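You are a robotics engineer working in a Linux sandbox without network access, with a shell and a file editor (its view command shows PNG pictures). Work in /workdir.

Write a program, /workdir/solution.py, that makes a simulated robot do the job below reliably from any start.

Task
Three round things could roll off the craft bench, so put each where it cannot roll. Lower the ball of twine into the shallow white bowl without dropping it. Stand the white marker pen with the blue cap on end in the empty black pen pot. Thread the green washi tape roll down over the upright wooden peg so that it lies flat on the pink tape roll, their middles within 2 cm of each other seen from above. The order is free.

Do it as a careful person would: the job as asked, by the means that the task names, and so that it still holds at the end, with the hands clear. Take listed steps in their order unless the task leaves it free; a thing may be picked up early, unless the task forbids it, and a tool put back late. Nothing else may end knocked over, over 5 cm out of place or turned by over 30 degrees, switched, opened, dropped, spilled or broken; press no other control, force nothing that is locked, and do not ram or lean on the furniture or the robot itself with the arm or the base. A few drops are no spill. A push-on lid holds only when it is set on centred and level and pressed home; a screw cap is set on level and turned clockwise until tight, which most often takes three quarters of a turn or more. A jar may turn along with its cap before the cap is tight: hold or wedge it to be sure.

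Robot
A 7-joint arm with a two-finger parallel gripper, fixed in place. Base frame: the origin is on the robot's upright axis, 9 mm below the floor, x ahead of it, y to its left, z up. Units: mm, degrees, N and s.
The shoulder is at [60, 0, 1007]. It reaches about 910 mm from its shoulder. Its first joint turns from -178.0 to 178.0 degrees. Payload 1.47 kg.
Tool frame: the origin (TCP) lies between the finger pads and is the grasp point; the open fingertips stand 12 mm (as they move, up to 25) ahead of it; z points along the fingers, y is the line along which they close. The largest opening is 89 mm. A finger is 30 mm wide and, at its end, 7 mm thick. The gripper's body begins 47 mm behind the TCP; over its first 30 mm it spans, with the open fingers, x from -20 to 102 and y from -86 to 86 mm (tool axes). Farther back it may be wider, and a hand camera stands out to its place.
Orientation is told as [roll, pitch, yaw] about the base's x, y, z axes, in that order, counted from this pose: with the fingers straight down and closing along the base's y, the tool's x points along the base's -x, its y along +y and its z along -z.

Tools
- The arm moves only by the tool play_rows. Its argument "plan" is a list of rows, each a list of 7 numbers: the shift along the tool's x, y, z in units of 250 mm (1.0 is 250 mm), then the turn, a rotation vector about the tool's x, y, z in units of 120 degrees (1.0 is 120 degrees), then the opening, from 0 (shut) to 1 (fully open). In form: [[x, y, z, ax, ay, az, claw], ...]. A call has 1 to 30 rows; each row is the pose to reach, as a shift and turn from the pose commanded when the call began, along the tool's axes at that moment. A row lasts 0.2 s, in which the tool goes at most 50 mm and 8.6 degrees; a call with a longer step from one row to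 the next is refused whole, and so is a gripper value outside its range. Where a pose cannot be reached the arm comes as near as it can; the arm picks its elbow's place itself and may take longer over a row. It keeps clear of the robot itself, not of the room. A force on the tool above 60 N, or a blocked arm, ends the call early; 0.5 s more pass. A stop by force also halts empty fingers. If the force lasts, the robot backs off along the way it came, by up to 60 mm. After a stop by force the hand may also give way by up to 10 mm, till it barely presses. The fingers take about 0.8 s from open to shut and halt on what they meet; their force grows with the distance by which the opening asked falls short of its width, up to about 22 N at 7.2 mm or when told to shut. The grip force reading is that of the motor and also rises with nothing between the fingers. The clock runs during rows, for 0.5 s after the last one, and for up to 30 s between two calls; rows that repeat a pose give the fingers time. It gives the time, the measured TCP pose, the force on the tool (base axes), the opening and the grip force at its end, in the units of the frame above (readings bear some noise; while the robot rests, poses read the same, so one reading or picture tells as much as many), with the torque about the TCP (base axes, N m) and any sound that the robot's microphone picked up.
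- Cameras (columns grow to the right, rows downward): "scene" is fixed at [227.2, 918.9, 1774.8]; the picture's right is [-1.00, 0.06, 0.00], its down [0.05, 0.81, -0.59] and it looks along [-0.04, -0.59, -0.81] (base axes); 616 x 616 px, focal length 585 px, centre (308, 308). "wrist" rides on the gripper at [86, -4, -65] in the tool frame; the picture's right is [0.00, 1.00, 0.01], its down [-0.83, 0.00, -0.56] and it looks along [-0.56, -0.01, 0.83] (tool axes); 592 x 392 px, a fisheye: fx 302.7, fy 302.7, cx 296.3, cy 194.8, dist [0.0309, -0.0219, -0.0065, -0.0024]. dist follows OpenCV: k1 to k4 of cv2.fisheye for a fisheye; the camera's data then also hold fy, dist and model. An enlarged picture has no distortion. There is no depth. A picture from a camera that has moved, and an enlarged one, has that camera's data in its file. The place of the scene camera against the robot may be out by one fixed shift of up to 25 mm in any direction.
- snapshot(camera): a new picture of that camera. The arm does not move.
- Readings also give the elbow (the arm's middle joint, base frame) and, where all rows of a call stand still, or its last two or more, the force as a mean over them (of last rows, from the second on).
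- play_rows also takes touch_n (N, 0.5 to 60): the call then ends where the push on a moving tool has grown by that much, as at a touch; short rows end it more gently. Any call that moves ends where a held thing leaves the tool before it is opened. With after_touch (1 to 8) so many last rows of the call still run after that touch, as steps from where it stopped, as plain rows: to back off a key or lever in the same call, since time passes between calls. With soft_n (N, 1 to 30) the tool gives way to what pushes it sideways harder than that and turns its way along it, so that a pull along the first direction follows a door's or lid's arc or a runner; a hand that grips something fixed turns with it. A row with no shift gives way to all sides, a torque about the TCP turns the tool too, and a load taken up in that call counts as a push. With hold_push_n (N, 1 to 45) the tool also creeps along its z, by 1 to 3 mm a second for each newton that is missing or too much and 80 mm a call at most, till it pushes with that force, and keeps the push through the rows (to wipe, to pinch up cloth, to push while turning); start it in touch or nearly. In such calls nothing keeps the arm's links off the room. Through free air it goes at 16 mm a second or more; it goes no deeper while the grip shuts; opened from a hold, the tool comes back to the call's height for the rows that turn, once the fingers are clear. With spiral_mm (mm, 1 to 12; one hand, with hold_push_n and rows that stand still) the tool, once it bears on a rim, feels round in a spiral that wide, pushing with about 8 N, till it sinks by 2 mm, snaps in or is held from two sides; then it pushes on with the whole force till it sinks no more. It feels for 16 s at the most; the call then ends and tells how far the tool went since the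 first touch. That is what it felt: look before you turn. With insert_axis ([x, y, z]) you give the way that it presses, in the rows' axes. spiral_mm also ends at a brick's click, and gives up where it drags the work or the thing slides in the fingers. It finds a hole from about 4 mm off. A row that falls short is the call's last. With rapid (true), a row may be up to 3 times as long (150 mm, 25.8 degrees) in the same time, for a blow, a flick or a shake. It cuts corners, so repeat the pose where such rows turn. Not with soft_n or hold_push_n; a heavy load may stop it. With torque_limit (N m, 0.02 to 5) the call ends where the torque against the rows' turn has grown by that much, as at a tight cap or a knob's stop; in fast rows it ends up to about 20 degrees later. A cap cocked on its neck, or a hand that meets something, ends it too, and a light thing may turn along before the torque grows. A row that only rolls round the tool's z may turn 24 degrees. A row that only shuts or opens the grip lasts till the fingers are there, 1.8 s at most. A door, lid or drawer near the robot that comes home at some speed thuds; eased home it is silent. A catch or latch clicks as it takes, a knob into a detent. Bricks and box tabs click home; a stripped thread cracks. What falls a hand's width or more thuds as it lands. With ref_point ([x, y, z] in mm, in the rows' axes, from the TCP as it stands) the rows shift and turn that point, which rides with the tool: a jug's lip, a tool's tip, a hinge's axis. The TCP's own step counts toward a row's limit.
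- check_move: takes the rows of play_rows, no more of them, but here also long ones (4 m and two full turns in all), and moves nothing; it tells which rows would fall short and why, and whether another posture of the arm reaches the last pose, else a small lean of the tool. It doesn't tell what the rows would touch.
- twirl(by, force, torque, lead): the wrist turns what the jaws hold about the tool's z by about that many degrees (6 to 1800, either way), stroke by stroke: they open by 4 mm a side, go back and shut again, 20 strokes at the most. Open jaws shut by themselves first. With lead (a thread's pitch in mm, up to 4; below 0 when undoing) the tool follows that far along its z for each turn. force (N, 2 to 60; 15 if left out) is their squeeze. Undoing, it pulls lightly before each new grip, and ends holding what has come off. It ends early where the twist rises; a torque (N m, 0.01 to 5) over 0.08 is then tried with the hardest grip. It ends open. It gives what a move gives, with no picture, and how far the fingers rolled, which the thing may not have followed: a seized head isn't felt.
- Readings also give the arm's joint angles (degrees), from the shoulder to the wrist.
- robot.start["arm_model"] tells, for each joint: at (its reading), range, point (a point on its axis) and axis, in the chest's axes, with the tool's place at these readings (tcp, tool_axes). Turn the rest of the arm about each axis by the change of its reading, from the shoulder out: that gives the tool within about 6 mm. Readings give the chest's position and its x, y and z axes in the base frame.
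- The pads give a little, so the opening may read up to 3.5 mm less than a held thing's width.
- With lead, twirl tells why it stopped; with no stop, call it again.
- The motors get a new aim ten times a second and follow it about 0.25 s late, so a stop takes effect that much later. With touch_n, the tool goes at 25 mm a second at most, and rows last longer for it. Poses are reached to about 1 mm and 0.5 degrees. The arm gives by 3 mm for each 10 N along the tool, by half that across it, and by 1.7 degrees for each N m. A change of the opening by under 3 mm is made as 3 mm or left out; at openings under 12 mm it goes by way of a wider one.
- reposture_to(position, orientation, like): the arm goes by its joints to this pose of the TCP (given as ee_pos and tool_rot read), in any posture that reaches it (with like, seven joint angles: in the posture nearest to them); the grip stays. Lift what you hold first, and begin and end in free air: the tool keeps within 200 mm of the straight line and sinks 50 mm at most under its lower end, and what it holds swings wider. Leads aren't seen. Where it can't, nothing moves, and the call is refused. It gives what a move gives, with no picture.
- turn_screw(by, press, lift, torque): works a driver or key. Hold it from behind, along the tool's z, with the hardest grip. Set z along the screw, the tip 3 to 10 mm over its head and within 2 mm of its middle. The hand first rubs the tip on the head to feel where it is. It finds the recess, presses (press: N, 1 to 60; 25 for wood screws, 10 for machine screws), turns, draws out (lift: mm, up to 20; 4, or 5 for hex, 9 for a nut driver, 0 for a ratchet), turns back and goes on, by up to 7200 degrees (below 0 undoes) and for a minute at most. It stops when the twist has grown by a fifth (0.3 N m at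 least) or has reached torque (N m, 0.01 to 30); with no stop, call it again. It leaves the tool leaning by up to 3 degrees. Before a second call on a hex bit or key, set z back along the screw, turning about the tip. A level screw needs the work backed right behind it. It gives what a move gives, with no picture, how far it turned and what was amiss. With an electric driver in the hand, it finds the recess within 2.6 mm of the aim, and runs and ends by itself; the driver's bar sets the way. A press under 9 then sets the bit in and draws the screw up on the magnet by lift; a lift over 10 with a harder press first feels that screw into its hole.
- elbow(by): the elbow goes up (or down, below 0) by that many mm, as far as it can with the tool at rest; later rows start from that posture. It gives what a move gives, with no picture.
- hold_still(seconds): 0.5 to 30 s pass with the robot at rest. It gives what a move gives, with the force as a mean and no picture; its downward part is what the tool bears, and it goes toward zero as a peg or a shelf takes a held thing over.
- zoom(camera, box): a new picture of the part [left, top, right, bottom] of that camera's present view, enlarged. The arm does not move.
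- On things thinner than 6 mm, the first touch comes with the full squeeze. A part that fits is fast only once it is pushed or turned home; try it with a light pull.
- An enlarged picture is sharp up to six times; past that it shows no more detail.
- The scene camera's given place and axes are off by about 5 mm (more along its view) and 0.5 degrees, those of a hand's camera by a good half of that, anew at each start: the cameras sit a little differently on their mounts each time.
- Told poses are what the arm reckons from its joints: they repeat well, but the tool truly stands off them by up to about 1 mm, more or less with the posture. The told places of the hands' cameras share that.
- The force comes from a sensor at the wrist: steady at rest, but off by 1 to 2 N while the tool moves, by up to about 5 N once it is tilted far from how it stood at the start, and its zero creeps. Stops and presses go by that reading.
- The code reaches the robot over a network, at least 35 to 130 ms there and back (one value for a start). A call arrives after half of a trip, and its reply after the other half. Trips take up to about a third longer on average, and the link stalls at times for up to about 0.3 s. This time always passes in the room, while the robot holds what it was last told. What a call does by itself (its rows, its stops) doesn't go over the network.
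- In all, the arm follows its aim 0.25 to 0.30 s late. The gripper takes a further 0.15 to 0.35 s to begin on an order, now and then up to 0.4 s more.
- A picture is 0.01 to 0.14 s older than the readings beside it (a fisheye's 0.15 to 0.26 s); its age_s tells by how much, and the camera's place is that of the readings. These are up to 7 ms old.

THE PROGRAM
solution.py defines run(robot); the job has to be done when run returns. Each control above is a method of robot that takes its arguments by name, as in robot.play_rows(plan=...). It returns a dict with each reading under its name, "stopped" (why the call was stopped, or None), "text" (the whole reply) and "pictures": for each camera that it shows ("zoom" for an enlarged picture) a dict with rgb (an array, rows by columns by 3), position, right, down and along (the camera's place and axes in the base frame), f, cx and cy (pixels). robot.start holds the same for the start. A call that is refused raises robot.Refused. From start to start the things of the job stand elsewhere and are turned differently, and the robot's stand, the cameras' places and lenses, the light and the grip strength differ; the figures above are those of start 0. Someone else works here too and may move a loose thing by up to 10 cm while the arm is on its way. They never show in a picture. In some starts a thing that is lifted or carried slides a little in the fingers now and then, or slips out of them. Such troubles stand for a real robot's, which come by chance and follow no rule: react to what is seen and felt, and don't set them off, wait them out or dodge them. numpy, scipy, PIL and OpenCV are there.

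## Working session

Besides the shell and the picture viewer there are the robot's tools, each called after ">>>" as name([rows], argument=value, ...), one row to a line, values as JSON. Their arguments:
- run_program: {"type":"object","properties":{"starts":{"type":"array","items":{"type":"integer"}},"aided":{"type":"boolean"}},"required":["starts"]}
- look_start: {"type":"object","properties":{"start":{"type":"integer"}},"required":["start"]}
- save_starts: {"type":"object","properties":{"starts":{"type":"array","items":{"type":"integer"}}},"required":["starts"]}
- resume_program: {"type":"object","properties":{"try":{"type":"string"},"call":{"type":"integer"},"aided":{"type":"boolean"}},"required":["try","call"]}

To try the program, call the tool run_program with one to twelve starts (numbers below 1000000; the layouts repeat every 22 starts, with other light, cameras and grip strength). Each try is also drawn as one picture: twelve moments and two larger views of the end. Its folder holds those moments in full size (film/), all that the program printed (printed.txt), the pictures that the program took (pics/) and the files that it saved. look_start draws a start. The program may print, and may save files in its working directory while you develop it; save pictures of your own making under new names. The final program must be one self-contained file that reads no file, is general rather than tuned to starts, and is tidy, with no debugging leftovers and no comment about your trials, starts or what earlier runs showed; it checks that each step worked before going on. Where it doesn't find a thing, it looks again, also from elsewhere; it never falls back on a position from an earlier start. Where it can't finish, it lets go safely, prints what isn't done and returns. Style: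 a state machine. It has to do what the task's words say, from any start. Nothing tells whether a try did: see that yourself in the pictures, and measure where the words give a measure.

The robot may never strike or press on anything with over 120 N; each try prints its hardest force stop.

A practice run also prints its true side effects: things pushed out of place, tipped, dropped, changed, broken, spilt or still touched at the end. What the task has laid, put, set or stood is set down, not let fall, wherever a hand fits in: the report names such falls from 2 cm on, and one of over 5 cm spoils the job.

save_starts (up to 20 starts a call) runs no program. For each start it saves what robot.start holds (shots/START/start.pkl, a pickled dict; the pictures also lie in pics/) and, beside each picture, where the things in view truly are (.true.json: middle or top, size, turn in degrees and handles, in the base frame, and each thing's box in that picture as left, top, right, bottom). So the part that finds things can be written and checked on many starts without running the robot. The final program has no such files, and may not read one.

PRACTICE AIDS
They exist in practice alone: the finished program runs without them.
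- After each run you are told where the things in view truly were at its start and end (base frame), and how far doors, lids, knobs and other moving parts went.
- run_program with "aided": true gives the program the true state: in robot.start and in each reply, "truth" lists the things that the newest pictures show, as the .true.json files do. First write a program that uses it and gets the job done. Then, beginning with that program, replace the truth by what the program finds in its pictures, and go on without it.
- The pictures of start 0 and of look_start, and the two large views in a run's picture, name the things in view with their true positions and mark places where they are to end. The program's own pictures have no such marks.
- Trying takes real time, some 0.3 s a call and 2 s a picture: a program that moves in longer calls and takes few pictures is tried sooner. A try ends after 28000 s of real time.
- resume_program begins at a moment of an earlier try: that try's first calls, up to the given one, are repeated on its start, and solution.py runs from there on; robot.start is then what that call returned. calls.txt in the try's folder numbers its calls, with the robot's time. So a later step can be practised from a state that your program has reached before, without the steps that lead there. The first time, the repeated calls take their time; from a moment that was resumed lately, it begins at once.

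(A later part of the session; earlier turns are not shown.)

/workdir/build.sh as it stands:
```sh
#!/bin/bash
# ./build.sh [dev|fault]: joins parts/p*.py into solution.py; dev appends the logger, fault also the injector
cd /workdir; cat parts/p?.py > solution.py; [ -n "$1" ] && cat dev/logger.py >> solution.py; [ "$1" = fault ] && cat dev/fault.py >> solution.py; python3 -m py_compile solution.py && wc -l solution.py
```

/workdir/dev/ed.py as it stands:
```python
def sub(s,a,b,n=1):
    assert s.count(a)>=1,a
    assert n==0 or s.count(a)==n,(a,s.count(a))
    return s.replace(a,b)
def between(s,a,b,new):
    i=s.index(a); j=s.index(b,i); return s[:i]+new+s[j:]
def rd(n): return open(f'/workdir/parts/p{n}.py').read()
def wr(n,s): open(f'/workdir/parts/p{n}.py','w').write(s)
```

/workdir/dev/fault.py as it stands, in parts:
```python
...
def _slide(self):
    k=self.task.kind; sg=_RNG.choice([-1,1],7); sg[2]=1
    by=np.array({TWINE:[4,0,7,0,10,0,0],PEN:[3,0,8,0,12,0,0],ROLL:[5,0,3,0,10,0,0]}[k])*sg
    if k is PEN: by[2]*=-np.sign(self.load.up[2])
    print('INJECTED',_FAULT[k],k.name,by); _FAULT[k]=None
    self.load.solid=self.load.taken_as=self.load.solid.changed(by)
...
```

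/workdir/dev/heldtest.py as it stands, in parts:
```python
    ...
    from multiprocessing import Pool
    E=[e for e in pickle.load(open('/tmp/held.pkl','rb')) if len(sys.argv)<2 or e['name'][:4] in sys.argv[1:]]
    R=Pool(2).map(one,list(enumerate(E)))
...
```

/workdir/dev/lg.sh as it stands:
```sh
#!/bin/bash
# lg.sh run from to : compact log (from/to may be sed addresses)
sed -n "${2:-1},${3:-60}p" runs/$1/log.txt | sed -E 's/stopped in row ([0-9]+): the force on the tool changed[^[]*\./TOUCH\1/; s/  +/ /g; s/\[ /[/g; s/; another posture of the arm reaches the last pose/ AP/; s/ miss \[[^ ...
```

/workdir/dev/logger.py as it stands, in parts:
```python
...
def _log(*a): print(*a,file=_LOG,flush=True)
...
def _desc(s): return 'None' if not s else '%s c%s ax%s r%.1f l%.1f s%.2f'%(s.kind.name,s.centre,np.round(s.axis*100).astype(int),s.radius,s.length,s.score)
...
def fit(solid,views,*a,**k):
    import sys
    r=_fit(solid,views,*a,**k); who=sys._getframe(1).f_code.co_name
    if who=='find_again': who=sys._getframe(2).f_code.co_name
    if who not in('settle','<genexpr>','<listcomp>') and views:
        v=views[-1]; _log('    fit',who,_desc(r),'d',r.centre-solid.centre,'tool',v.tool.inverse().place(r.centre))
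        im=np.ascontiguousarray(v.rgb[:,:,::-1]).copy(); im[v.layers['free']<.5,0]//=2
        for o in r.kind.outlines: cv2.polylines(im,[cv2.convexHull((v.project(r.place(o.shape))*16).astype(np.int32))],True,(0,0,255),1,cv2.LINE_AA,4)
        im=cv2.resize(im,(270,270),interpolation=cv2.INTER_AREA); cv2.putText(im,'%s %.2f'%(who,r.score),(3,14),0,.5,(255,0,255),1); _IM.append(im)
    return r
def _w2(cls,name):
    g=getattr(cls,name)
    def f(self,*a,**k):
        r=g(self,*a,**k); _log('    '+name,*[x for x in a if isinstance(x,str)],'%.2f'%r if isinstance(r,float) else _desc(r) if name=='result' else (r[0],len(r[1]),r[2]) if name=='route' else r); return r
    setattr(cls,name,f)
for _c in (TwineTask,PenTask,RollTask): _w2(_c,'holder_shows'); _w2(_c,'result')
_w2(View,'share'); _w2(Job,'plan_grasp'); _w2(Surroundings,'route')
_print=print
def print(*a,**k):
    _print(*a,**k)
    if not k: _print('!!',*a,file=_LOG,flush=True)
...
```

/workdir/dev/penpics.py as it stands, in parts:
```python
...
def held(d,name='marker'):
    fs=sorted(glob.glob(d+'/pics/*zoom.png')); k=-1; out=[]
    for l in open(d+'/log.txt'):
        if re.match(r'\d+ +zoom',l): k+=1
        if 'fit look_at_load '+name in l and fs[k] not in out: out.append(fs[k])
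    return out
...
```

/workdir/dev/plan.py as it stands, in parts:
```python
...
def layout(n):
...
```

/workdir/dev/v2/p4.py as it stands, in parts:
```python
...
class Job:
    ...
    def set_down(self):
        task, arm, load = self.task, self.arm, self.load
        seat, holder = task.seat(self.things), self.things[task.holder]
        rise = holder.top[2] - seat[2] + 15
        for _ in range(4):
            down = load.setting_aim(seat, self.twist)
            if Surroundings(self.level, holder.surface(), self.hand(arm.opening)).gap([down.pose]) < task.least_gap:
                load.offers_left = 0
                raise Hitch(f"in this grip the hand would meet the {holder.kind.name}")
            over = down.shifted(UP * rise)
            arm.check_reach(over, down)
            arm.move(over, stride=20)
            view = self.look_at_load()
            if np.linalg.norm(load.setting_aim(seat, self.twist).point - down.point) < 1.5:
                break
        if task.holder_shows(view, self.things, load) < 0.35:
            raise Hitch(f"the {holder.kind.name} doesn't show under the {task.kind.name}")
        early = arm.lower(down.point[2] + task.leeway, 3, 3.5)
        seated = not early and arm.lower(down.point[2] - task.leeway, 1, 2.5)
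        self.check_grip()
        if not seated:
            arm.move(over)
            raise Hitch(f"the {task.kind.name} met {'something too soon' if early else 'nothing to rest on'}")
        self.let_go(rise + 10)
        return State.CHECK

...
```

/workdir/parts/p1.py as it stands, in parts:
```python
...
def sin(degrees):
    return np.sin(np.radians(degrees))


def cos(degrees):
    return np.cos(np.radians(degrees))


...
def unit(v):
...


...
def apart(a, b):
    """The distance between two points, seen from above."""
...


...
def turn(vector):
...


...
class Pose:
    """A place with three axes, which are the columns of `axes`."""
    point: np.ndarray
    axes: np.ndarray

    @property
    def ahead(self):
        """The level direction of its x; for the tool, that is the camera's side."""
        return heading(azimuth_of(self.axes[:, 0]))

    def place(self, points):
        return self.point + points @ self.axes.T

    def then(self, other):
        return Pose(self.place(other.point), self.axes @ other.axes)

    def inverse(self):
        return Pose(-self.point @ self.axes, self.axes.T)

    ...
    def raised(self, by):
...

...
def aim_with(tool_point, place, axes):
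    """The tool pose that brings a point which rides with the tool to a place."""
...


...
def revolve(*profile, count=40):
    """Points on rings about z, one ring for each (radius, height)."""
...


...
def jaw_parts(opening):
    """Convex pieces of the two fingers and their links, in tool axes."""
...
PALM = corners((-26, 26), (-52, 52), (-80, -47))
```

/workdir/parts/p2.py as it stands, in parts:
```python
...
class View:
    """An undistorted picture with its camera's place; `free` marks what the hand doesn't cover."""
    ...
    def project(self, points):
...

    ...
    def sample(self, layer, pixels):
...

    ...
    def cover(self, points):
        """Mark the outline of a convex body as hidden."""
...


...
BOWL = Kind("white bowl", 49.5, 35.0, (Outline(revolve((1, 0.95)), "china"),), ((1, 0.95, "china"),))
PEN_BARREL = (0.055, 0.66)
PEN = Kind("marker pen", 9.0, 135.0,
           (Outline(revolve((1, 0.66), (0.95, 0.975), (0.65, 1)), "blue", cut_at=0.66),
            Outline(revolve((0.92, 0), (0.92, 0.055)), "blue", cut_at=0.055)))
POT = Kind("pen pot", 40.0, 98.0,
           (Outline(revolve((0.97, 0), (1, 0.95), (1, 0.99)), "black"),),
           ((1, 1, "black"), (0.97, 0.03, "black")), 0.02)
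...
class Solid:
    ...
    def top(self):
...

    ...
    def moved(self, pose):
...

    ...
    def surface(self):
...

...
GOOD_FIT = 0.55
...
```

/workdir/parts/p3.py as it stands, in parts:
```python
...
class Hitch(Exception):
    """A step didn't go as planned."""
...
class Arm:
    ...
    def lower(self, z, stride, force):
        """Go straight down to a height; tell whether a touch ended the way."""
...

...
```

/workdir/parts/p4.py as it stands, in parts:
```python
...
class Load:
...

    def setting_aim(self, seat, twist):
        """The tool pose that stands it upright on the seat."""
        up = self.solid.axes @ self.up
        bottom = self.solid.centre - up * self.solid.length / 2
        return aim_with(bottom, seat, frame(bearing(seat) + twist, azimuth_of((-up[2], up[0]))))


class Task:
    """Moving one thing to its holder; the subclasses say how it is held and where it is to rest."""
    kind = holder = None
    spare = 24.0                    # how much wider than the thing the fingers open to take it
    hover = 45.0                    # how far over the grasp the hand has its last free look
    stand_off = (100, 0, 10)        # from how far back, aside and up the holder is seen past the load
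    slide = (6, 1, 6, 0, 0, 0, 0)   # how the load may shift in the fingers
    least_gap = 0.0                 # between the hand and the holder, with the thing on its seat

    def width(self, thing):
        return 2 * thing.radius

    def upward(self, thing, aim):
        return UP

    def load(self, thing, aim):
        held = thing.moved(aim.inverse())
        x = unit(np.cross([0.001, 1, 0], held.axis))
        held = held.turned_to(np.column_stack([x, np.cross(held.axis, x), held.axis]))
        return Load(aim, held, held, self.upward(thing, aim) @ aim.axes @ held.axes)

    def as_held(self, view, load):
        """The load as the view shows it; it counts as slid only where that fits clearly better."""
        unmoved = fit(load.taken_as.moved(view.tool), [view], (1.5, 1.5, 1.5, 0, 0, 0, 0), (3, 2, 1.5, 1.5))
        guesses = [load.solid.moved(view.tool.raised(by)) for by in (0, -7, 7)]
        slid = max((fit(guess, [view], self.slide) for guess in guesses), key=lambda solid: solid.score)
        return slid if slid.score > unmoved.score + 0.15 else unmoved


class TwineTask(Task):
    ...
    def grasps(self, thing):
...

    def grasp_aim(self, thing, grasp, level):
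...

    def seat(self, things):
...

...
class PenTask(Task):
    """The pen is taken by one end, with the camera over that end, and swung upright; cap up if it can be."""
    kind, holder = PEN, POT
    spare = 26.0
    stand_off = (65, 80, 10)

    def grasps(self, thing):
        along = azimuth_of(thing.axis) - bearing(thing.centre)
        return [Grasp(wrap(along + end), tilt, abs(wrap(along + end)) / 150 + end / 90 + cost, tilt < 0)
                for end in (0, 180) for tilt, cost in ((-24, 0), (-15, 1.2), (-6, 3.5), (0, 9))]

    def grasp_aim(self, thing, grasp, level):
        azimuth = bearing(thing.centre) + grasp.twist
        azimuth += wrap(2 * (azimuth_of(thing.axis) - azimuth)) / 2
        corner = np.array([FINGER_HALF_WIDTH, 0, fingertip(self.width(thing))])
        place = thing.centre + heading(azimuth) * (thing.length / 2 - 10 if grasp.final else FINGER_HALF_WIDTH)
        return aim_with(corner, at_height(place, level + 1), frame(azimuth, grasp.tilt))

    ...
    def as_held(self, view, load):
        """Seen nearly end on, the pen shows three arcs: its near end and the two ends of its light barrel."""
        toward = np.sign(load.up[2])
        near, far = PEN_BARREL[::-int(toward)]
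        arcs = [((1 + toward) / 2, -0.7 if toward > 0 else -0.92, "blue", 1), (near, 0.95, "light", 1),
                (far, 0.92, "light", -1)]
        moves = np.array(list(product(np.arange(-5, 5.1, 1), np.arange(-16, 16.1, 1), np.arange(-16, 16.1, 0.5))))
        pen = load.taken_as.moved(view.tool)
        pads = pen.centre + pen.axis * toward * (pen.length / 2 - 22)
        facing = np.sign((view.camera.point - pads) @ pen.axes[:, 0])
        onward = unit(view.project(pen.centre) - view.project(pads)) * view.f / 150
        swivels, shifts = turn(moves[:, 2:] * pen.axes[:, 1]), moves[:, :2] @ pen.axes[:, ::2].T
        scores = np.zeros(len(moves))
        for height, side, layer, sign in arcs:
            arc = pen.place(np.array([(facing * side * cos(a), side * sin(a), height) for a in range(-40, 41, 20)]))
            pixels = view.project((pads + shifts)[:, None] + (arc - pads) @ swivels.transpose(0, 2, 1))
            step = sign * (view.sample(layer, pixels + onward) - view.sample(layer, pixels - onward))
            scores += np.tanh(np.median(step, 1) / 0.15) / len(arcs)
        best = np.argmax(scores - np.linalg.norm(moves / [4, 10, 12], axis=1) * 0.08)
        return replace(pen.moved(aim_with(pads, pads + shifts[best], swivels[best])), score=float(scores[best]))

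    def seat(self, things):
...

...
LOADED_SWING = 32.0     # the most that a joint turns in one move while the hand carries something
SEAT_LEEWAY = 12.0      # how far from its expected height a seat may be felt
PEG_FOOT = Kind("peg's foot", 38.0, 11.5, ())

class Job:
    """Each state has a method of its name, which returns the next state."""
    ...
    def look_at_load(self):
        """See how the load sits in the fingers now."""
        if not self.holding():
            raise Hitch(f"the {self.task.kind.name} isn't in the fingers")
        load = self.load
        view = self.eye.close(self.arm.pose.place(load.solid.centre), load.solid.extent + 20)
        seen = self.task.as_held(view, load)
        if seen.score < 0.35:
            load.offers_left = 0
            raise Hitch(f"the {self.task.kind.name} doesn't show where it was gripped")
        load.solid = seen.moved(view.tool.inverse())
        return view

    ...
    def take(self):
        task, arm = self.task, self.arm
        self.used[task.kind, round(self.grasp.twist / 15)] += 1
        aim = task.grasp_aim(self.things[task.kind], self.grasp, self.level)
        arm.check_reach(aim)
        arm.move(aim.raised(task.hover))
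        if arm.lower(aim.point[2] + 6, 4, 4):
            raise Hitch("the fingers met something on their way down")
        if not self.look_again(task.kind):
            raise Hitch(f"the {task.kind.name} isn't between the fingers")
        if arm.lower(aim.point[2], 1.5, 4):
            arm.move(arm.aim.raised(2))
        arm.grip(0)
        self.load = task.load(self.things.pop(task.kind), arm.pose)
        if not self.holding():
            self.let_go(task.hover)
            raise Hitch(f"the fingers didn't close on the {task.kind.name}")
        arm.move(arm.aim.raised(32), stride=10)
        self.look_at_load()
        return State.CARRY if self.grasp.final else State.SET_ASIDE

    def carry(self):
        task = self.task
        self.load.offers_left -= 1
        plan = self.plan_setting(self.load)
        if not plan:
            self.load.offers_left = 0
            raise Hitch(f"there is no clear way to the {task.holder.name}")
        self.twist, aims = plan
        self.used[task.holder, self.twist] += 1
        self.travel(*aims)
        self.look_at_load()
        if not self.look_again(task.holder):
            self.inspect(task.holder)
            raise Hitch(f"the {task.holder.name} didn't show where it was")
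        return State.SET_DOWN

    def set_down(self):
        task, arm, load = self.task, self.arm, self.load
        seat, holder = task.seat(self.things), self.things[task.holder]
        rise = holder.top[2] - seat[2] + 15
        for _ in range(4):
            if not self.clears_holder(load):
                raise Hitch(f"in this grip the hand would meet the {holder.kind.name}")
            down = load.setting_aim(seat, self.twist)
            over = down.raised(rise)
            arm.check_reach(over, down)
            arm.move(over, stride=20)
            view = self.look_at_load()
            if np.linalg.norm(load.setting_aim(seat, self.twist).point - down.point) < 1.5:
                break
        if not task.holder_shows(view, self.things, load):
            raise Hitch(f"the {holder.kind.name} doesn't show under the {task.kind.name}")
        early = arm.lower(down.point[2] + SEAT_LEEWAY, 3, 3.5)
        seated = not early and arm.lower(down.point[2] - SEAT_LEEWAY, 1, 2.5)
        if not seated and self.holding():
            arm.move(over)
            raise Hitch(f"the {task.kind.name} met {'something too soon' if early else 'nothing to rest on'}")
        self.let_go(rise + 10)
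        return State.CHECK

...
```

```bash
cd /workdir && cat >> dev/heldtest.py <<'E'
    if len(sys.argv)>1:
        for i,(n,A,f) in enumerate(R):
            if abs(A[0,0])>4 or abs(A[0,2])>3 or abs(A[1:,0]).max()>10: print(i,f[9:16],f[-12:-9],A[0,[0,2,3]],'%.2f'%A[0,5],'|',A[1:,0],A[1:,2])
E
python3 dev/heldtest.py mark
```

```text
mark still 41 |x y z ang| p50 [1.  0.  1.  0.9] p90 [7.  0.  4.6 4.4] max [23.4  0.   9.1 11.6] hitch 0 score min/med 0.61 0.98 t 0.04
mark slid 164 |x y z ang| p50 [1.2 0.  2.8 1.1] p90 [10.4  0.1  7.5  6. ] max [54.7  0.5 29.9 26.7] hitch 0 score min/med 0.62 0.97 t 0.04
2 start22 213 [ 0.  -0.   0.7] 0.99 | [ 0.8 -0.9 -0.6 36.5] [ -1.8  -2.1   2.6 -11.1]
4 start26 378 [4.5 0.1 1.8] 0.61 | [  6.  -50.6   4.5 -48.1] [-1.4 26.3  0.4 29.2]
5 start26 383 [0.9 4.  1.4] 0.86 | [0.6 1.7 1.3 0.4] [ 2.5 10.   6.9  1.3]
7 start27 158 [-0.8  6.   0. ] 0.85 | [ -0.6  -1.8  -1.6 -40.1] [ 7.5  1.5  1.2 29.9]
10 start28 214 [0. 0. 0.] 1.00 | [-21.5   0.3  -0.   -0.1] [0.3 0.7 2.7 2.9]
12 start28 226 [ 0.  -0.   0.8] 1.00 | [-11.4   1.1 -12.5  -0.5] [-4.   1.2 -2.4 -0.3]
14 start29 157 [23.4  0.3 11.6] 0.70 | [-1.3 22.7 22.8 23.5] [ 6.3 -3.3 -0.6  0.3]
17 start35 290 [-1.  3.  1.] 0.94 | [-0.9 -0.9 -0.7 -0.4] [2.5 3.5 5.7 6.6]
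22 start38 197 [-0.  1.  0.] 0.95 | [ 1.2 12.   0.9  0.5] [ 5.7 -8.9  3.   1.4]
23 start38 207 [19.3  0.5  9.5] 0.69 | [18.5 18.6 54.7 -0.7] [-3.8 -4.3  8.7  4.9]
24 start38 211 [1.1 7.  0.3] 0.89 | [0.4 1.  0.4 0.2] [3.7 6.3 1.2 3.4]
25 start39 283 [6.9 0.2 3.8] 0.94 | [6.7 6.7 6.5 7. ] [ 0.4 -1.3 -1.1  1.6]
26 start39 288 [-9.9  0.3  4.3] 0.69 | [-10.7 -10.6  -9.8  -7.9] [-3.8 -2.9 -0.8  9.6]
27 start39 295 [0.  3.  1.3] 0.84 | [0.4 0.2 0.4 1.1] [4.2 2.5 4.4 7.5]
28 start42 149 [ 7.  -4.6  5.2] 0.94 | [ 6.9 -0.6  6.1  6.6] [ -5.1   9.4 -11.4  -5.6]
29 start42 158 [-2.3  3.   1.3] 0.84 | [-2.3 -2.  -2.8 -2.1] [2.5 4.3 4.5 7.6]
30 start42 197 [ 5.4 -3.7  4.4] 0.98 | [  5.2  -2.  -38.5  -1.7] [-2.9  2.9 24.5  4.7]
31 start42 208 [-2.3  5.   1. ] 0.86 | [-2.9 -1.3 -2.7 -0.9] [-2.7  6.8 -1.1  9.4]
35 start43 169 [ 9.5 -9.1  7.4] 0.96 | [10.1 10.1  0.9 10.1] [-6.1 -2.4  6.4 -4.8]
36 start43 180 [ 6.3 -0.8  3.6] 1.00 | [6.9 7.6 6.5 7.5] [ 3.5 -3.3  1.   2.6]
```

```bash
cd /workdir && cp parts/p4.py /tmp/p4_base.py && t(){ cp /tmp/p4_base.py parts/p4.py; sed -i -E "$1" parts/p4.py; echo "$2"; python3 dev/heldtest.py mark | head -2 | cut -c6-150; }
CH='s/(near, 0.95|far, 0.92), "light"/\1, "china"/'
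t "$CH" china
t "$CH; s/np.median\(step, 1\) \/ 0.15/np.median(step, 1) \/ 0.4/" china.4
t "$CH; s/np.median\(step, 1\) \/ 0.15/step.min(1) \/ 0.3/" min.3
t "$CH; s/np.median\(step, 1\) \/ 0.15/step.min(1) \/ 0.5/" min.5
t "$CH; s/np.median\(step, 1\) \/ 0.15/step.min(1) \/ 0.3/; s/axis=1\) \* 0.08/axis=1) * 0.12/" min.3p12
t "$CH; s/np.median\(step, 1\) \/ 0.15/step.min(1) \/ 0.3/; s/view.f \/ 150/view.f \/ 220/" min.3f220
cp /tmp/p4_base.py parts/p4.py
```

```text
china
still 41 |x y z ang| p50 [0.9 0.  0.  0.4] p90 [10.8  0.   3.   4.8] max [23.3  0.  10.5 12. ] hitch 0 score min/med 0.70 1.00 t 0.04
slid 164 |x y z ang| p50 [1.8 0.  2.8 1.1] p90 [10.7  0.1  7.4  5.6] max [54.7  0.5 26.3 26.7] hitch 0 score min/med 0.67 1.00 t 0.04
china.4
still 41 |x y z ang| p50 [1. 0. 1. 0.] p90 [7.2 0.  4.  4. ] max [12.8  0.  10.6  9.1] hitch 0 score min/med 0.65 0.97 t 0.04
slid 164 |x y z ang| p50 [1.4 0.  2.8 0.9] p90 [9.7 0.1 7.3 4.8] max [35.7  0.2 16.6 15.1] hitch 0 score min/med 0.65 0.98 t 0.04
min.3
still 41 |x y z ang| p50 [2.3 0.  2.1 1.4] p90 [20.3  0.   7.7  9.5] max [39.2  0.  10.1 16.1] hitch 0 score min/med 0.38 0.75 t 0.04
slid 164 |x y z ang| p50 [2.6 0.  3.8 1.6] p90 [22.2  0.1  9.6 11.1] max [55.6  0.4 18.9 25.1] hitch 4 score min/med 0.00 0.74 t 0.04
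min.5
still 41 |x y z ang| p50 [2.2 0.  2.  1.4] p90 [14.8  0.   7.7  9.1] max [39.2  0.  11.1 15.5] hitch 1 score min/med 0.00 0.65 t 0.04
slid 164 |x y z ang| p50 [2.6 0.  3.5 1.6] p90 [19.1  0.1  8.7  8.5] max [38.7  0.3 19.7 16.5] hitch 6 score min/med 0.00 0.65 t 0.04
min.3p12
still 41 |x y z ang| p50 [2.3 0.  1.8 1.4] p90 [15.8  0.   5.   7.6] max [39.2  0.  10.1 15.5] hitch 0 score min/med 0.38 0.74 t 0.04
slid 164 |x y z ang| p50 [2.4 0.  3.4 1.5] p90 [20.4  0.1  8.6 10. ] max [55.6  0.4 18.9 25.1] hitch 4 score min/med 0.00 0.74 t 0.04
min.3f220
still 41 |x y z ang| p50 [2.3 0.  3.  1.5] p90 [20.1  0.   8.4 11. ] max [39.2  0.  11.3 16.1] hitch 1 score min/med 0.00 0.65 t 0.04
slid 164 |x y z ang| p50 [2.7 0.  3.7 1.7] p90 [20.5  0.1  9.7 10. ] max [38.9  0.3 17.4 16.5] hitch 5 score min/med 0.00 0.64 t 0.04
```

```bash
cd /workdir && cat > /tmp/e.py <<'E'
exec(open('/workdir/dev/ed.py').read())
s=rd(4)
s=between(s,'''        toward = np.sign(load.up[2])''','''        best = np.argmax(scores''','''        pen, cap_near = load.taken_as.moved(view.tool), load.up[2] > 0
        pads = pen.centre + pen.axes @ load.up * (pen.length / 2 - 22)
        facing = np.sign((view.camera.point - pads) @ pen.axes[:, 0])
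        onward = unit(view.project(pen.centre) - view.project(pads)) * view.f / 150
        moves = np.array(list(product(np.arange(-5, 6), np.arange(-16, 17), np.arange(-16, 16.1, 0.5))))
        shifts, swivels = moves[:, :2] @ pen.axes[:, ::2].T, turn(moves[:, 2:] * pen.axes[:, 1])
        scores = np.zeros(len(moves))
        for height, radius, layer, sign in self.ARCS[cap_near]:
            arc = pen.place(np.array([[(facing * radius * cos(a), radius * sin(a) + aside, height)
                                       for a in (-35, 0, 35)] for aside in np.linspace(-0.4, 0.4, 5)]))
            pixels = view.project((pads + shifts)[:, None, None] + np.einsum("mij,abj->mabi", swivels, arc - pads))
            steps = sign * (view.sample(layer, pixels + onward) - view.sample(layer, pixels - onward))
            scores += np.tanh(steps.min(2).max(1) / 0.3) / 3
''')
s=sub(s,'''    stand_off = (65, 80, 10)
''','''    stand_off = (65, 80, 10)
    # With the cap or the other end nearest the camera: each arc's height, radius, colour layer and its step.
    ARCS = {True: ((1, -0.7, "blue", 1), (0.66, 0.95, "china", 1), (0.055, 0.92, "china", -1)),
            False: ((0, -0.92, "blue", 1), (0.055, 0.95, "china", 1), (0.66, 0.92, "china", -1))}
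''')
wr(4,s)
wr(2,sub(rd(2),'PEN_BARREL = (0.055, 0.66)\n',''))
E
python3 /tmp/e.py;  cp parts/p4.py /tmp/p4_base.py && t(){ cp /tmp/p4_base.py parts/p4.py; sed -i -E "$1" parts/p4.py; echo "$2"; python3 dev/heldtest.py mark 2>&1| head -2 | cut -c6-150; }
t "" base
t "s/max\(1\) \/ 0.3/max(1) \/ 0.5/" .5
t "s/max\(1\) \/ 0.3/max(1) \/ 0.2/" .2
t "s/axis=1\) \* 0.08/axis=1) * 0.14/" p14
cp /tmp/p4_base.py parts/p4.py;  python3 dev/heldtest.py mark | tail -n +3
```

```text
base
still 41 |x y z ang| p50 [1.  0.  1.  0.8] p90 [5.3 0.  5.  2.6] max [13.7  0.  10.4  9.6] hitch 0 score min/med 0.65 0.99 t 0.16
slid 164 |x y z ang| p50 [1.2 0.  3.  1. ] p90 [10.6  0.1  7.2  4.6] max [36.1  0.2  9.9 15.6] hitch 0 score min/med 0.65 0.99 t 0.15
.5
still 41 |x y z ang| p50 [1.  0.  3.  0.9] p90 [4.9 0.  7.  2.6] max [13.7  0.  10.6  9.6] hitch 0 score min/med 0.64 0.95 t 0.15
slid 164 |x y z ang| p50 [0.9 0.  3.8 1. ] p90 [6.3 0.1 7.5 3.9] max [23.7  0.2  9.9 12.1] hitch 0 score min/med 0.55 0.95 t 0.16
.2
still 41 |x y z ang| p50 [1.  0.  1.  0.7] p90 [10.7  0.   4.1  4.4] max [35.3  0.   7.1 15.6] hitch 0 score min/med 0.74 1.00 t 0.15
slid 164 |x y z ang| p50 [1.3 0.  3.3 1.1] p90 [11.1  0.1  7.5  6.8] max [35.8  0.3 15.7 18.3] hitch 0 score min/med 0.67 1.00 t 0.16
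p14
still 41 |x y z ang| p50 [1.  0.  1.  0.7] p90 [5.3 0.  4.  2.6] max [11.8  0.   7.1  7.1] hitch 0 score min/med 0.65 0.98 t 0.16
slid 164 |x y z ang| p50 [1.2 0.  3.  1. ] p90 [9.7 0.1 7.2 4.4] max [35.9  0.2 10.3 15.1] hitch 0 score min/med 0.64 0.99 t 0.16
2 start22 213 [ 1.1 -1.   0.9] 0.96 | [ 2.   1.5  0.7 36.1] [-2.8 -3.3  0.6 -7.9]
4 start26 378 [-1.4  5.   1.3] 0.90 | [-1.8 -1.5 -1.4 -0.7] [2.4 7.3 5.4 9.3]
12 start28 226 [ 0.  -0.   0.8] 1.00 | [-10.6   1.3 -10.8   0.6] [-2.   2.2 -0.1 -0.3]
13 start29 146 [-0.9  7.1  2.2] 0.98 | [-1.  -0.8 12.  12.5] [ 6.2  7.5 -8.5 -8.8]
14 start29 157 [-1.   3.   1.5] 0.72 | [-0.1 23.7 23.7 23.7] [ 9.2 -4.1 -1.4 -1.7]
17 start35 290 [-1.  3.  1.] 0.99 | [-0.8 -0.9 -1.1 -0.5] [1.4 3.5 2.3 3.6]
22 start38 197 [11.5 -6.1  7.5] 0.97 | [ 1.2 11.8  1.   7.4] [ 7.8 -7.8  6.  -2.3]
23 start38 207 [5.8 0.2 3.1] 0.65 | [19.5  5.7 19.8  0.2] [-2.7 -0.9 -3.4  3.9]
24 start38 211 [-10.7   1.3   4.4] 0.73 | [ -0.5   0.3 -10.5  11.3] [ 4.7  8.2  1.  -8.1]
25 start39 283 [ 13.7 -10.4   9.6] 0.99 | [13.4 13.7 11.7 11.4] [-6.6 -6.8 -4.6 -6.5]
26 start39 288 [-1.   4.1  2.2] 0.71 | [ -1.4 -35.8  -1.2  -1. ] [4.3 6.1 6.  6.2]
27 start39 295 [ 4.9 -0.9  2.6] 0.84 | [5.3 5.4 4.9 4.3] [-0.4  0.5 -3.  -5.7]
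28 start42 149 [-1.3  6.   0.8] 0.99 | [-1.5 -1.7 -1.8 -2.2] [4.6 6.4 6.2 3.7]
30 start42 197 [-1.5  4.   1.1] 0.98 | [-1.4 -2.  -1.9 -1.6] [5.5 2.9 7.8 6.7]
38 start8/ 173 [ 5.3 -1.9  2.5] 0.96 | [7.2 7.6 0.4 0.2] [-1.7 -2.3  4.3  1.8]
```

```bash
cd /workdir && cat > /tmp/e.py <<'E'
exec(open('/workdir/dev/ed.py').read())
s=rd(4)
s=sub(s,'max(1) / 0.3','max(1) / 0.5')
s=sub(s,'''        best = np.argmax(scores - np.linalg.norm(moves / [4, 10, 12], axis=1) * 0.08)
''','''        size = np.linalg.norm(moves / [5, 10, 10], axis=1)
        best = np.argmax(scores - 0.08 * size - 0.1 * (size > 0.4))
''')
s=sub(s,'SEAT_LEEWAY = 12.0      # how far from its expected height a seat may be felt\n','')
s=sub(s,'SEAT_LEEWAY','task.leeway',2)
s=sub(s,'''with the thing on its seat
''','''with the thing on its seat
    leeway = 12.0                   # how far from its expected height the seat may be felt
''')
s=sub(s,'''    stand_off = (65, 80, 10)
''','''    stand_off = (65, 80, 10)
    leeway = 18.0
''')
wr(4,s)
s=open('/workdir/dev/logger.py').read()
s=sub(s,"_w2(View,'share');","""_ah=PenTask.as_held
def _as_held(self,view,load):
    r=_ah(self,view,load); _log('    fit look_at_load',_desc(r),'tool',view.tool.inverse().place(r.centre)); return r
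PenTask.as_held=_as_held
_w2(View,'share');""")
s=sub(s,"    if who=='find_again'","    if '<genexpr>'==who and sys._getframe(2).f_code.co_name=='as_held' and solid.kind is None: who='slid'\n    if who=='as_held': who='look_at_load'\n    if who=='find_again'")
s=sub(s,"_print=print","""_ll=Job.look_at_load
def _look(self):
    v=_ll(self); d=self.load.solid.centre-self.load.taken_as.centre; _log('    HELD',self.task.kind.name,d,'%.2f'%self.load.solid.score,'SLID' if np.linalg.norm(d)>4 else ''); return v
Job.look_at_load=_look
_print=print""")
open('/workdir/dev/logger.py','w').write(s)
E
python3 /tmp/e.py; python3 dev/heldtest.py mark | head -2; ./build.sh fault
```

```text
mark still 41 |x y z ang| p50 [1.  0.  2.  0.8] p90 [3.9 0.  6.  2.3] max [13.7  0.  10.6  9.6] hitch 0 score min/med 0.60 0.93 t 0.15
mark slid 164 |x y z ang| p50 [0.9 0.  3.8 1.1] p90 [7.5 0.1 8.2 4.2] max [35.9  0.2 10.7 15.1] hitch 0 score min/med 0.55 0.95 t 0.15
1603 solution.py
```

>>> run_program(starts=[24,25,31,32], aided=true)

```text
start 24: the program ran to its end; ended at 337 s after 256 calls; force stops 0; side effects: twine was dropped, not set down; picture: runs/021_start24/film.png
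truly, at the start (base frame, mm): ball of twine middle [517.0, 143.0, 855.0], turned -179.0 degrees; bead dish middle [698.0, 43.0, 838.0], turned -59.0 degrees; marker pen middle [343.0, 315.0, 830.0], turned -12.0 degrees; pen pot middle [111.0, 696.0, 872.0], turned -74.0 degrees; washi tape roll middle [468.0, 411.0, 828.0], turned -74.0 degrees; washi tape roll middle [426.0, 533.0, 840.0], turned 80.0 degrees
truly, at the end (base frame, mm): ball of twine middle [692.0, 56.0, 864.0], turned -126.0 degrees; bead dish middle [695.0, 60.0, 838.0], turned -84.0 degrees; marker pen middle [111.0, 716.0, 895.0], turned 84.0 degrees; pen pot middle [111.0, 696.0, 872.0], turned -74.0 degrees; washi tape roll middle [422.0, 535.0, 856.0], turned -48.0 degrees; washi tape roll middle [426.0, 533.0, 840.0], turned 80.0 degrees; red blending brush middle [765.0, 195.0, 861.0], turned -28.0 degrees; green card middle [912.0, 157.0, 820.0], turned -52.0 degrees; blue blending brush middle [758.0, 316.0, 861.0], turned -82.0 degrees; green blending brush middle [885.0, 255.0, 861.0], turned -93.0 degrees; end of the washi roll middle [692.0, 334.0, 828.0], turned -49.0 degrees; folded card front middle [1023.0, 29.0, 850.0], turned to 31.0 degrees (shut 0.0, open 180.0)
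truly, parts that move: folded card front turns from 0 (shut) to 180 (open) degrees: 31 at the start, 31 to 31 on the way, 31 at the end; blue ink pad lid turns from 0 (shut) to 178 (open) degrees: -0 at the start, -0 to -0 on the way, -0 at the end; red ink pad lid turns from 0 (shut) to 178 (open) degrees: -0 at the start, -0 to -0 on the way, -0 at the end
INJECTED droplow ball of twine
CARRY: left
SET_DOWN: the ball of twine met something too soon
CARRY: the white bowl didn't show where it was
CARRY: the arm didn't get there (the held thing left the tool; the commanded pose is now the measured one)
INJECTED droplow green tape roll
CARRY: left
INJECTED slide2 marker pen [ 3  0 -8  0 12  0  0]
ball of twine: in its place
green tape roll: in its place
marker pen: in its place

start 25: the program ran to its end; ended at 262 s after 202 calls; force stops 0; side effects: none; picture: runs/021_start25/film.png
truly, at the start (base frame, mm): ball of twine middle [485.0, 315.0, 842.0], turned 149.0 degrees; bead dish middle [592.0, 170.0, 826.0], turned 36.0 degrees; marker pen middle [436.0, 399.0, 818.0], turned 27.0 degrees; pen pot middle [29.0, 750.0, 862.0], turned -103.0 degrees; washi tape roll middle [303.0, 432.0, 816.0], turned 25.0 degrees; washi tape roll middle [304.0, 589.0, 829.0], turned -29.0 degrees; tape peg stand middle [299.0, 586.0, 872.0], turned -55.0 degrees
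truly, at the end (base frame, mm): ball of twine middle [591.0, 169.0, 849.0], turned 138.0 degrees; bead dish middle [593.0, 169.0, 826.0], turned 36.0 degrees; marker pen middle [25.0, 753.0, 887.0], turned 96.0 degrees; pen pot middle [29.0, 750.0, 862.0], turned -103.0 degrees; washi tape roll middle [300.0, 587.0, 844.0], turned 31.0 degrees; washi tape roll middle [304.0, 589.0, 829.0], turned -28.0 degrees; red blending brush middle [706.0, 246.0, 849.0], turned 11.0 degrees; blue blending brush middle [650.0, 338.0, 849.0], turned -24.0 degrees; green blending brush middle [776.0, 349.0, 849.0], turned -38.0 degrees; green card middle [833.0, 257.0, 809.0], turned -47.0 degrees; end of the washi roll middle [603.0, 413.0, 816.0], turned -44.0 degrees; washi tape roll middle [608.0, 441.0, 816.0], turned -44.0 degrees
truly, parts that move: folded card front turns from 0 (shut) to 180 (open) degrees: 31 at the start, 31 to 31 on the way, 31 at the end; blue ink pad lid turns from 0 (shut) to 178 (open) degrees: -0 at the start, -0 to -0 on the way, -0 at the end; red ink pad lid turns from 0 (shut) to 178 (open) degrees: -0 at the start, -0 to -0 on the way, -0 at the end; tape runner roller turns from 0 (shut) to 360 (open) degrees: -0 at the start, -0 to -0 on the way, -0 at the end
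INJECTED droplow ball of twine
CARRY: left
CARRY: the ball of twine doesn't show where it was gripped
INJECTED slide green tape roll [ -5   0   3   0 -10   0   0]
INJECTED slide2 marker pen [-3  0 -8  0 12  0  0]
ball of twine: in its place
green tape roll: in its place
marker pen: in its place

start 31: the program ran to its end; ended at 386 s after 323 calls; force stops 0; side effects: none; picture: runs/021_start31/film.png
truly, at the start (base frame, mm): ball of twine middle [545.0, 154.0, 779.0], turned 164.0 degrees; bead dish middle [726.0, -61.0, 764.0], turned -61.0 degrees; marker pen middle [510.0, 302.0, 756.0], turned 48.0 degrees; pen pot middle [223.0, 794.0, 794.0], turned 5.0 degrees; washi tape roll middle [564.0, 426.0, 755.0], turned 62.0 degrees; washi tape roll middle [442.0, 513.0, 767.0], turned -31.0 degrees; tape peg stand middle [445.0, 514.0, 809.0], turned -31.0 degrees; end of the washi roll middle [705.0, 338.0, 755.0], turned -50.0 degrees; washi tape roll middle [712.0, 363.0, 755.0], turned -50.0 degrees; blue blending brush middle [749.0, 287.0, 786.0], turned -16.0 degrees
truly, at the end (base frame, mm): ball of twine middle [725.0, -65.0, 786.0], turned 141.0 degrees; bead dish middle [726.0, -65.0, 764.0], turned -63.0 degrees; marker pen middle [224.0, 793.0, 816.0], turned 52.0 degrees; pen pot middle [223.0, 794.0, 794.0], turned 5.0 degrees; washi tape roll middle [445.0, 514.0, 782.0], turned 46.0 degrees; washi tape roll middle [442.0, 513.0, 767.0], turned -31.0 degrees; folded card front middle [960.0, 32.0, 775.0], turned to 31.0 degrees (shut 0.0, open 180.0); folded card middle [959.0, 25.0, 748.0], turned -96.0 degrees
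truly, parts that move: folded card front turns from 0 (shut) to 180 (open) degrees: 31 at the start, 31 to 31 on the way, 31 at the end; blue ink pad lid turns from 0 (shut) to 178 (open) degrees: -0 at the start, -0 to -0 on the way, -0 at the end; red ink pad lid turns from 0 (shut) to 178 (open) degrees: -0 at the start, -0 to -0 on the way, -0 at the end; tape runner cover turns from 0 (shut) to 150 (open) degrees: 0 at the start, 0 to 0 on the way, 0 at the end; tape runner roller turns from 0 (shut) to 360 (open) degrees: -0 at the start, -0 to -0 on the way, -0 at the end; die press cover plate turns from 0 (shut) to 112 (open) degrees: -0 at the start, -0 to -0 on the way, -0 at the end; die press carriage slides from 0 (shut) to 252 (open) mm: 0 at the start, 0 to 0 on the way, 0 at the end; die press crank turns from 0 (shut) to 360 (open) degrees: 0 at the start, 0 to 0 on the way, 0 at the end
APPROACH: the ball of twine is no longer where it was
INJECTED slide ball of twine [  4   0   7   0 -10   0   0]
INJECTED dropmid green tape roll
CARRY: left
INJECTED slide2 marker pen [ 3  0 -8  0 12  0  0]
SET_DOWN: the pen pot doesn't show under the marker pen
SET_DOWN: the pen pot doesn't show under the marker pen
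SET_DOWN: the pen pot doesn't show under the marker pen
ball of twine: in its place
green tape roll: in its place
marker pen: in its place

start 32: the program ran to its end; ended at 259 s after 203 calls; force stops 0; side effects: none; picture: runs/021_start32/film.png
truly, at the start (base frame, mm): ball of twine middle [474.0, 208.0, 762.0], turned 124.0 degrees; bead dish middle [574.0, 141.0, 746.0], turned -90.0 degrees; marker pen middle [211.0, 486.0, 738.0], turned 172.0 degrees; pen pot middle [274.0, 678.0, 778.0], turned 169.0 degrees; washi tape roll middle [313.0, 416.0, 736.0], turned -4.0 degrees; washi tape roll middle [385.0, 503.0, 747.0], turned 84.0 degrees; tape peg stand middle [381.0, 506.0, 783.0], turned -47.0 degrees; end of the washi roll middle [635.0, 316.0, 736.0], turned -50.0 degrees; washi tape roll middle [642.0, 339.0, 736.0], turned -50.0 degrees; damask stencil middle [557.0, 531.0, 730.0], turned -66.0 degrees; red blending brush middle [693.0, 169.0, 766.0], turned -58.0 degrees; blue blending brush middle [748.0, 309.0, 766.0], turned -37.0 degrees; white card middle [484.0, 611.0, 729.0], turned -47.0 degrees; washi tape strip middle [743.0, 401.0, 746.0], turned -17.0 degrees; acrylic stamping block middle [731.0, 430.0, 738.0], turned -26.0 degrees
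truly, at the end (base frame, mm): ball of twine middle [569.0, 141.0, 769.0], turned 161.0 degrees; bead dish middle [572.0, 143.0, 746.0], turned -91.0 degrees; marker pen middle [269.0, 662.0, 798.0], turned -71.0 degrees; pen pot middle [274.0, 678.0, 778.0], turned 169.0 degrees; washi tape roll middle [382.0, 508.0, 761.0], turned -19.0 degrees; washi tape roll middle [386.0, 503.0, 747.0], turned 84.0 degrees; red blending brush middle [693.0, 169.0, 766.0], turned -58.0 degrees; end of the washi roll middle [635.0, 316.0, 736.0], turned -50.0 degrees; washi tape roll middle [642.0, 339.0, 736.0], turned -50.0 degrees; green card middle [828.0, 155.0, 729.0], turned -53.0 degrees; blue blending brush middle [748.0, 309.0, 766.0], turned -37.0 degrees; green blending brush middle [811.0, 262.0, 766.0], turned -64.0 degrees; folded card front middle [925.0, 40.0, 756.0], turned to 31.0 degrees (shut 0.0, open 180.0)
truly, parts that move: folded card front turns from 0 (shut) to 180 (open) degrees: 31 at the start, 31 to 31 on the way, 31 at the end; blue ink pad lid turns from 0 (shut) to 178 (open) degrees: -0 at the start, -0 to -0 on the way, -0 at the end; red ink pad lid turns from 0 (shut) to 178 (open) degrees: -0 at the start, -0 to -0 on the way, -0 at the end; tape runner cover turns from 0 (shut) to 150 (open) degrees: 0 at the start, 0 to 0 on the way, 0 at the end; tape runner roller turns from 0 (shut) to 360 (open) degrees: -0 at the start, -0 to -0 on the way, -0 at the end
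INJECTED slide ball of twine [-4  0  7  0 10  0  0]
INJECTED slide green tape roll [  5   0   3   0 -10   0   0]
INJECTED slide2 marker pen [ -3   0  -8   0 -12   0   0]
SET_DOWN: the marker pen met something too soon
ball of twine: in its place
green tape roll: in its place
marker pen: in its place
```

```bash
cd /workdir && n=$(grep -n "INJECTED droplow ball" runs/021_start24/log.txt | head -1 | cut -d: -f1); W=150 dev/lg.sh 021_start24 $((n-1)) $((n+28)) | grep -v "repo\|route"; for s in 31 32 25; do echo "--- $s"; n=$(grep -n "INJECTED slide2 marker" runs/021_start$s/log.txt | head -1 | cut -d: -f1); W=160 dev/lg.sh 021_start$s $n $((n+19)) | grep -v "repo\|route\|fit look_at" | sed -E 's/ q \[[^]]*\]//' | head -11; done
```

```text
 HELD ball of twine [0.2 -0.4 0.6] 0.99 
!! INJECTED droplow ball of twine
43 play 4 t59 [516.9 141.9 898. ] F [0.1 -0.1 0.1] op 85.1 q [21 4 -4 124 0 48 0] ball[515 145 855 0]tool[-3.1 -3.5 42.9]
44 play 4 t62 [517.2 142.1 898.6] F [-0.3 0. 2.7] op 68.0 q [21 4 -4 124 0 48 0] ball[516 142 855 0]tool[-3.5 -0.3 43.5]
!! CARRY: left
== recover ball of twine
46 play 4 t65 [517.3 142.1 898.6] F [-0.3 0.1 2.6] op 68.0 q [21 4 -4 124 0 48 0] 
== carry ball of twine
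49 play 4 t70 [658.9 49.6 928.4] F [0. -0.2 -0.4] op 67.5 q [5 24 0 91 0 61 15] ball[658 51 885 1]tool[-3.5 -1.1 43.3] bowl[694 44 844 14]
 fit look_at_load ball of twine c[659.3 48.9 918.9] ax[0 0 100] r38.8 l74.5 s0.44 d [0. 0.5 0.5] tool [-0.4 0. 9.5]
 HELD ball of twine [-0.1 -0.5 -0.5] 0.44 
 fit look_again white bowl c[691.3 42.3 837.4] ax[0 0 100] r52.7 l37.2 s0.45 d [-7. 0.7 0. ] tool [27.7 0.6 92.7]
== set_down ball of twine
53 play 4 t72 [691.3 42.3 917.6] F [0. 0.1 -0.8] op 67.5 q [4 31 0 82 0 63 15] ball[690 43 874 1]tool[-3.8 -0.4 43.5] bowl[696 43 838 0]tool[0.2 -1.4 
 fit look_at_load ball of twine c[691.2 41.6 908.5] ax[0 0 100] r38.8 l74.5 s0.45 d [-0.4 0.4 1. ] tool [-0.7 0.1 9. ]
 HELD ball of twine [-0.4 -0.4 -1. ] 0.45 
 fit holder_shows white bowl c[695.6 41.5 837.5] ax[0 0 100] r52.7 l37.2 s0.99 d [4.3 -0.9 0. ] tool [-0.4 -0.7 80.2]
55 play 13 t74 [692.1 42.2 906.5] F [0. 0.2 0.8] op 67.5 q [4 32 0 82 0 61 15] stopped in row 6: the force on the tool changed by as much as was asked
56 play 3 t75 [690.1 43.1 917.6] F [0.2 0. -1. ] op 67.5 q [4 31 0 82 0 63 15] ball[689 44 874 0]tool[-3.6 -0.6 43.5]
!! SET_DOWN: the ball of twine met something too soon
== recover ball of twine
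57 play 4 t77 [690.1 43.1 917.6] F [0.2 0.1 -1.1] op 67.5 q [4 31 0 82 0 63 15] 
--- 31
!! INJECTED slide2 marker pen [3 0 -8 0 12 0 0]
== set_down marker pen
219 play 8 t266 [221.5 788.4 979.8] F [-0.2 0.5 -0.3] op 19.1 pen[224 798 927 78]tool[-36.7 0.5 39.2]
 HELD marker pen [11.4 0.1 8.2] 0.61 SLID
222 play 5 t268 [221.7 790. 977.7] F [0. 0.4 -0.1] op 19.1 pen[222 786 925 64]tool[-36.6 0.9 38.1]
 HELD marker pen [10.6 0.1 8.8] 0.58 SLID
 share black 0.05
!! SET_DOWN: the pen pot doesn't show under the marker pen
== recover marker pen
224 play 4 t269 [221.7 790. 977.8] F [0. 0.4 -0.1] op 19.1 
== carry marker pen
--- 32
!! INJECTED slide2 marker pen [-3 0 -8 0 -12 0 0]
== set_down marker pen
140 play 7 t180 [238.3 659.8 960.8] F [0.2 0. 0.2] op 20.0 pen[263 682 914 103]tool[-39.4 0.4 41.7]
 HELD marker pen [-6.7 0.6 1. ] 0.82 SLID
143 play 4 t181 [243. 665.9 971. ] F [0.1 0.1 -0.1] op 20.0 pen[264 684 922 97]tool[-38.5 1.1 41. ]
 HELD marker pen [9.2 -0.6 4.7] 0.59 SLID
146 play 3 t183 [236.7 658.7 955.8] F [0. 0. 0.2] op 20.0 pen[259 678 907 98]tool[-38.9 0.8 41.7]
 HELD marker pen [-4. -0.1 -11.2] 0.61 SLID
149 play 6 t185 [237.9 659.3 955.3] F [0.3 0.1 0.2] op 20.0 pen[270 688 918 117]tool[-39.3 0.6 41.3]
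 HELD marker pen [-6.9 0.6 0.2] 0.96 SLID
 share black 0.78
--- 25
!! INJECTED slide2 marker pen [-3 0 -8 0 12 0 0]
== set_down marker pen
175 play 8 t226 [23.7 741.9 1072.9] F [-0.7 -1.6 -0.2] op 21.9 pen[23 752 1014 81]tool[-49.6 -0.1 33.3]
 HELD marker pen [14.3 -0.6 -8.4] 0.63 SLID
178 play 4 t228 [24.7 737.1 1055.2] F [-0.6 -1.4 -0.3] op 21.9 pen[24 755 998 89]tool[-49.8 -0.1 33.3]
 HELD marker pen [14.3 -0.6 -8.4] 0.73 SLID
 share black 0.98
180 play 30 t235 [24.6 736.9 967.2] F [-0.7 -1.7 -0.2] op 21.9 pen[24 754 911 89]tool[-49.1 -0. 32.2]
181 play 5 t237 [24.5 736.8 955.8] F [-0.4 -1.6 -0.4] op 21.9 pen[24 754 899 89]tool[-49.6 0.1 32.5]
182 play 30 t240 [24.7 737. 943.5] F [-0.4 -1.4 0.9] op 21.9 stopped in row 16: the force on the tool changed by as much as was asked; 
183 play 4 t242 [24.7 737.1 943.6] F [-0.7 -1.5 -0.2] op 32.7 pen[25 752 887 90]tool[-50.2 0.8 30.2]
```

```bash
cd /workdir && cat > /tmp/e.py <<'E'
exec(open('/workdir/dev/ed.py').read())
s=rd(4)
s=sub(s,'''        best = np.argmax(scores - 0.08 * size - 0.1 * (size > 0.4))
''','''        doubt = np.where(scores > 0.85, 0.1, 1.0) * (size > 0.4)
        best = np.argmax(scores - 0.08 * size - doubt)
''')
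s=sub(s,'''its near end and the two ends of its light barrel."""''','''its near end and the two ends of its light barrel.

        It counts as slid only where all three are found."""''')
s=sub(s,'        if seen.score < 0.35:\n            load.offers','        if seen.score < GOOD_FIT:\n            load.offers')
s=sub(s,'''stride=10)
        self.look_at_load()
''','''stride=10)
''')
s=sub(s,'''        self.load.offers_left -= 1
''','''        self.load.offers_left -= 1
        self.look_at_load()
''')
s=sub(s,'''            if np.linalg.norm(load.setting_aim(seat, self.twist).point - down.point) < 1.5:
                break
''','''            if apart(down.place(load.bottom), seat) < task.play:
                break
        else:
            raise Hitch(f"the {task.kind.name} doesn't keep still in the fingers")
''')
s=sub(s,'''        early = arm.lower(down.point[2] + task.leeway, 3, 3.5)
        seated = not early and arm.lower(down.point[2] - task.leeway, 1, 2.5)
''','''        height = aim_with(load.bottom, seat, down.axes).point[2]
        early = arm.lower(height + task.leeway, 3, 3.5)
        seated = not early and arm.lower(height - task.leeway, 1, 2.5)
''')
s=sub(s,'''    def setting_aim(self, seat, twist):''','''    @property
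    def bottom(self):
        return self.solid.centre - self.solid.axes @ self.up * self.solid.length / 2

    def setting_aim(self, seat, twist):''')
s=sub(s,'''        bottom = self.solid.centre - up * self.solid.length / 2
        return aim_with(bottom,''','''        return aim_with(self.bottom,''')
s=sub(s,'''    leeway = 12.0  ''','''    play = 1.5                      # how far off the holder's middle the thing may be lowered
    leeway = 12.0  ''')
s=sub(s,'    leeway = 18.0\n','    play = 8.0\n    leeway = 18.0\n')
wr(4,s)
s=open('/workdir/dev/fault.py').read()
s=sub(s,"    print('INJECTED',_FAULT[k],k.name,by)","    if k is PEN: by[4]*=.8; by[0]=by[0]*.7-np.sign(self.load.up[2])*45*sin(by[4])\n    print('INJECTED',_FAULT[k],k.name,by)")
s=sub(s,"}[k])*sg","}[k],float)*sg")
open('/workdir/dev/fault.py','w').write(s)
E
python3 /tmp/e.py; python3 dev/heldtest.py | cut -c1-160; cat > /tmp/g.py <<'E'
import sys; sys.argv=['x']; __name__='x'
exec(open('/workdir/dev/plan.py').read())
e=pickle.load(open('/tmp/held.pkl','rb'))[0]; mount=Pose(*e['mount'])
for n in (20,4):
    T,lev=layout(n); task=PenTask(); th=T[PEN]; g=task.grasps(th)[0]
    for tilt in (-36,-24,-15,-10,-6,0):
        ld=task.load(th,task.grasp_aim(th,replace(g,tilt=tilt),lev)); seat=task.seat(T); over=ld.setting_aim(seat,0).raised(T[POT].top[2]-seat[2]+15); c=over.then(mount)
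        v=View(dict(rgb=np.zeros((592,592,3),np.uint8),position=c.point,right=c.axes[:,0],down=c.axes[:,1],along=c.axes[:,2],f=400,cx=296,cy=296),over)
        for p in jaw_parts(18)+[PALM,ld.solid.surface()]: v.cover(over.place(p))
        fl=T[POT].place(revolve(*[(r,.04) for r in np.arange(.1,.85,.1)])); print(n,tilt,int(v.sample('free',v.project(fl)).sum()),len(fl))
E
python3 /tmp/g.py | paste -s
```

```text
ball still 38 |x y z ang| p50 [0.1 0.  0.1 0. ] p90 [0.3 0.1 0.2 1. ] max [0.8 0.2 0.3 1.1] hitch 0 score min/med 0.70 0.99 t 0.02
ball slid 152 |x y z ang| p50 [1.2 0.1 0.2 5.6] p90 [ 2.4  0.3  0.8 12.8] max [ 4.6  1.1  8.1 13.9] hitch 0 score min/med 0.67 0.97 t 0.02
gree still 37 |x y z ang| p50 [0.1 0.  0.2 0. ] p90 [0.1 0.1 0.3 1.1] max [0.2 0.1 0.5 1.5] hitch 0 score min/med 0.80 0.98 t 0.03
gree slid 148 |x y z ang| p50 [0.4 0.1 0.9 7. ] p90 [ 0.9  0.3  2.4 12. ] max [ 5.1  0.7  5.7 13.9] hitch 0 score min/med 0.57 0.94 t 0.03
mark still 41 |x y z ang| p50 [1.  0.  2.  0.8] p90 [3.9 0.  6.  2.3] max [13.7  0.  10.6  9.6] hitch 0 score min/med 0.60 0.93 t 0.14
mark slid 164 |x y z ang| p50 [1.2 0.  3.6 1.2] p90 [16.8  0.1  8.6  9.4] max [35.5  0.2 29.1 23.4] hitch 25 score min/med 0.00 0.95 t 0.14
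20 -36 166 320	20 -24 239 320	20 -15 271 320	20 -10 282 320	20 -6 237 320	20 0 58 320	4 -36 120 320	4 -24 206 320	4 -15 253 320	4 -10 214 320	4 -6 96 320	4 0 2 320
```

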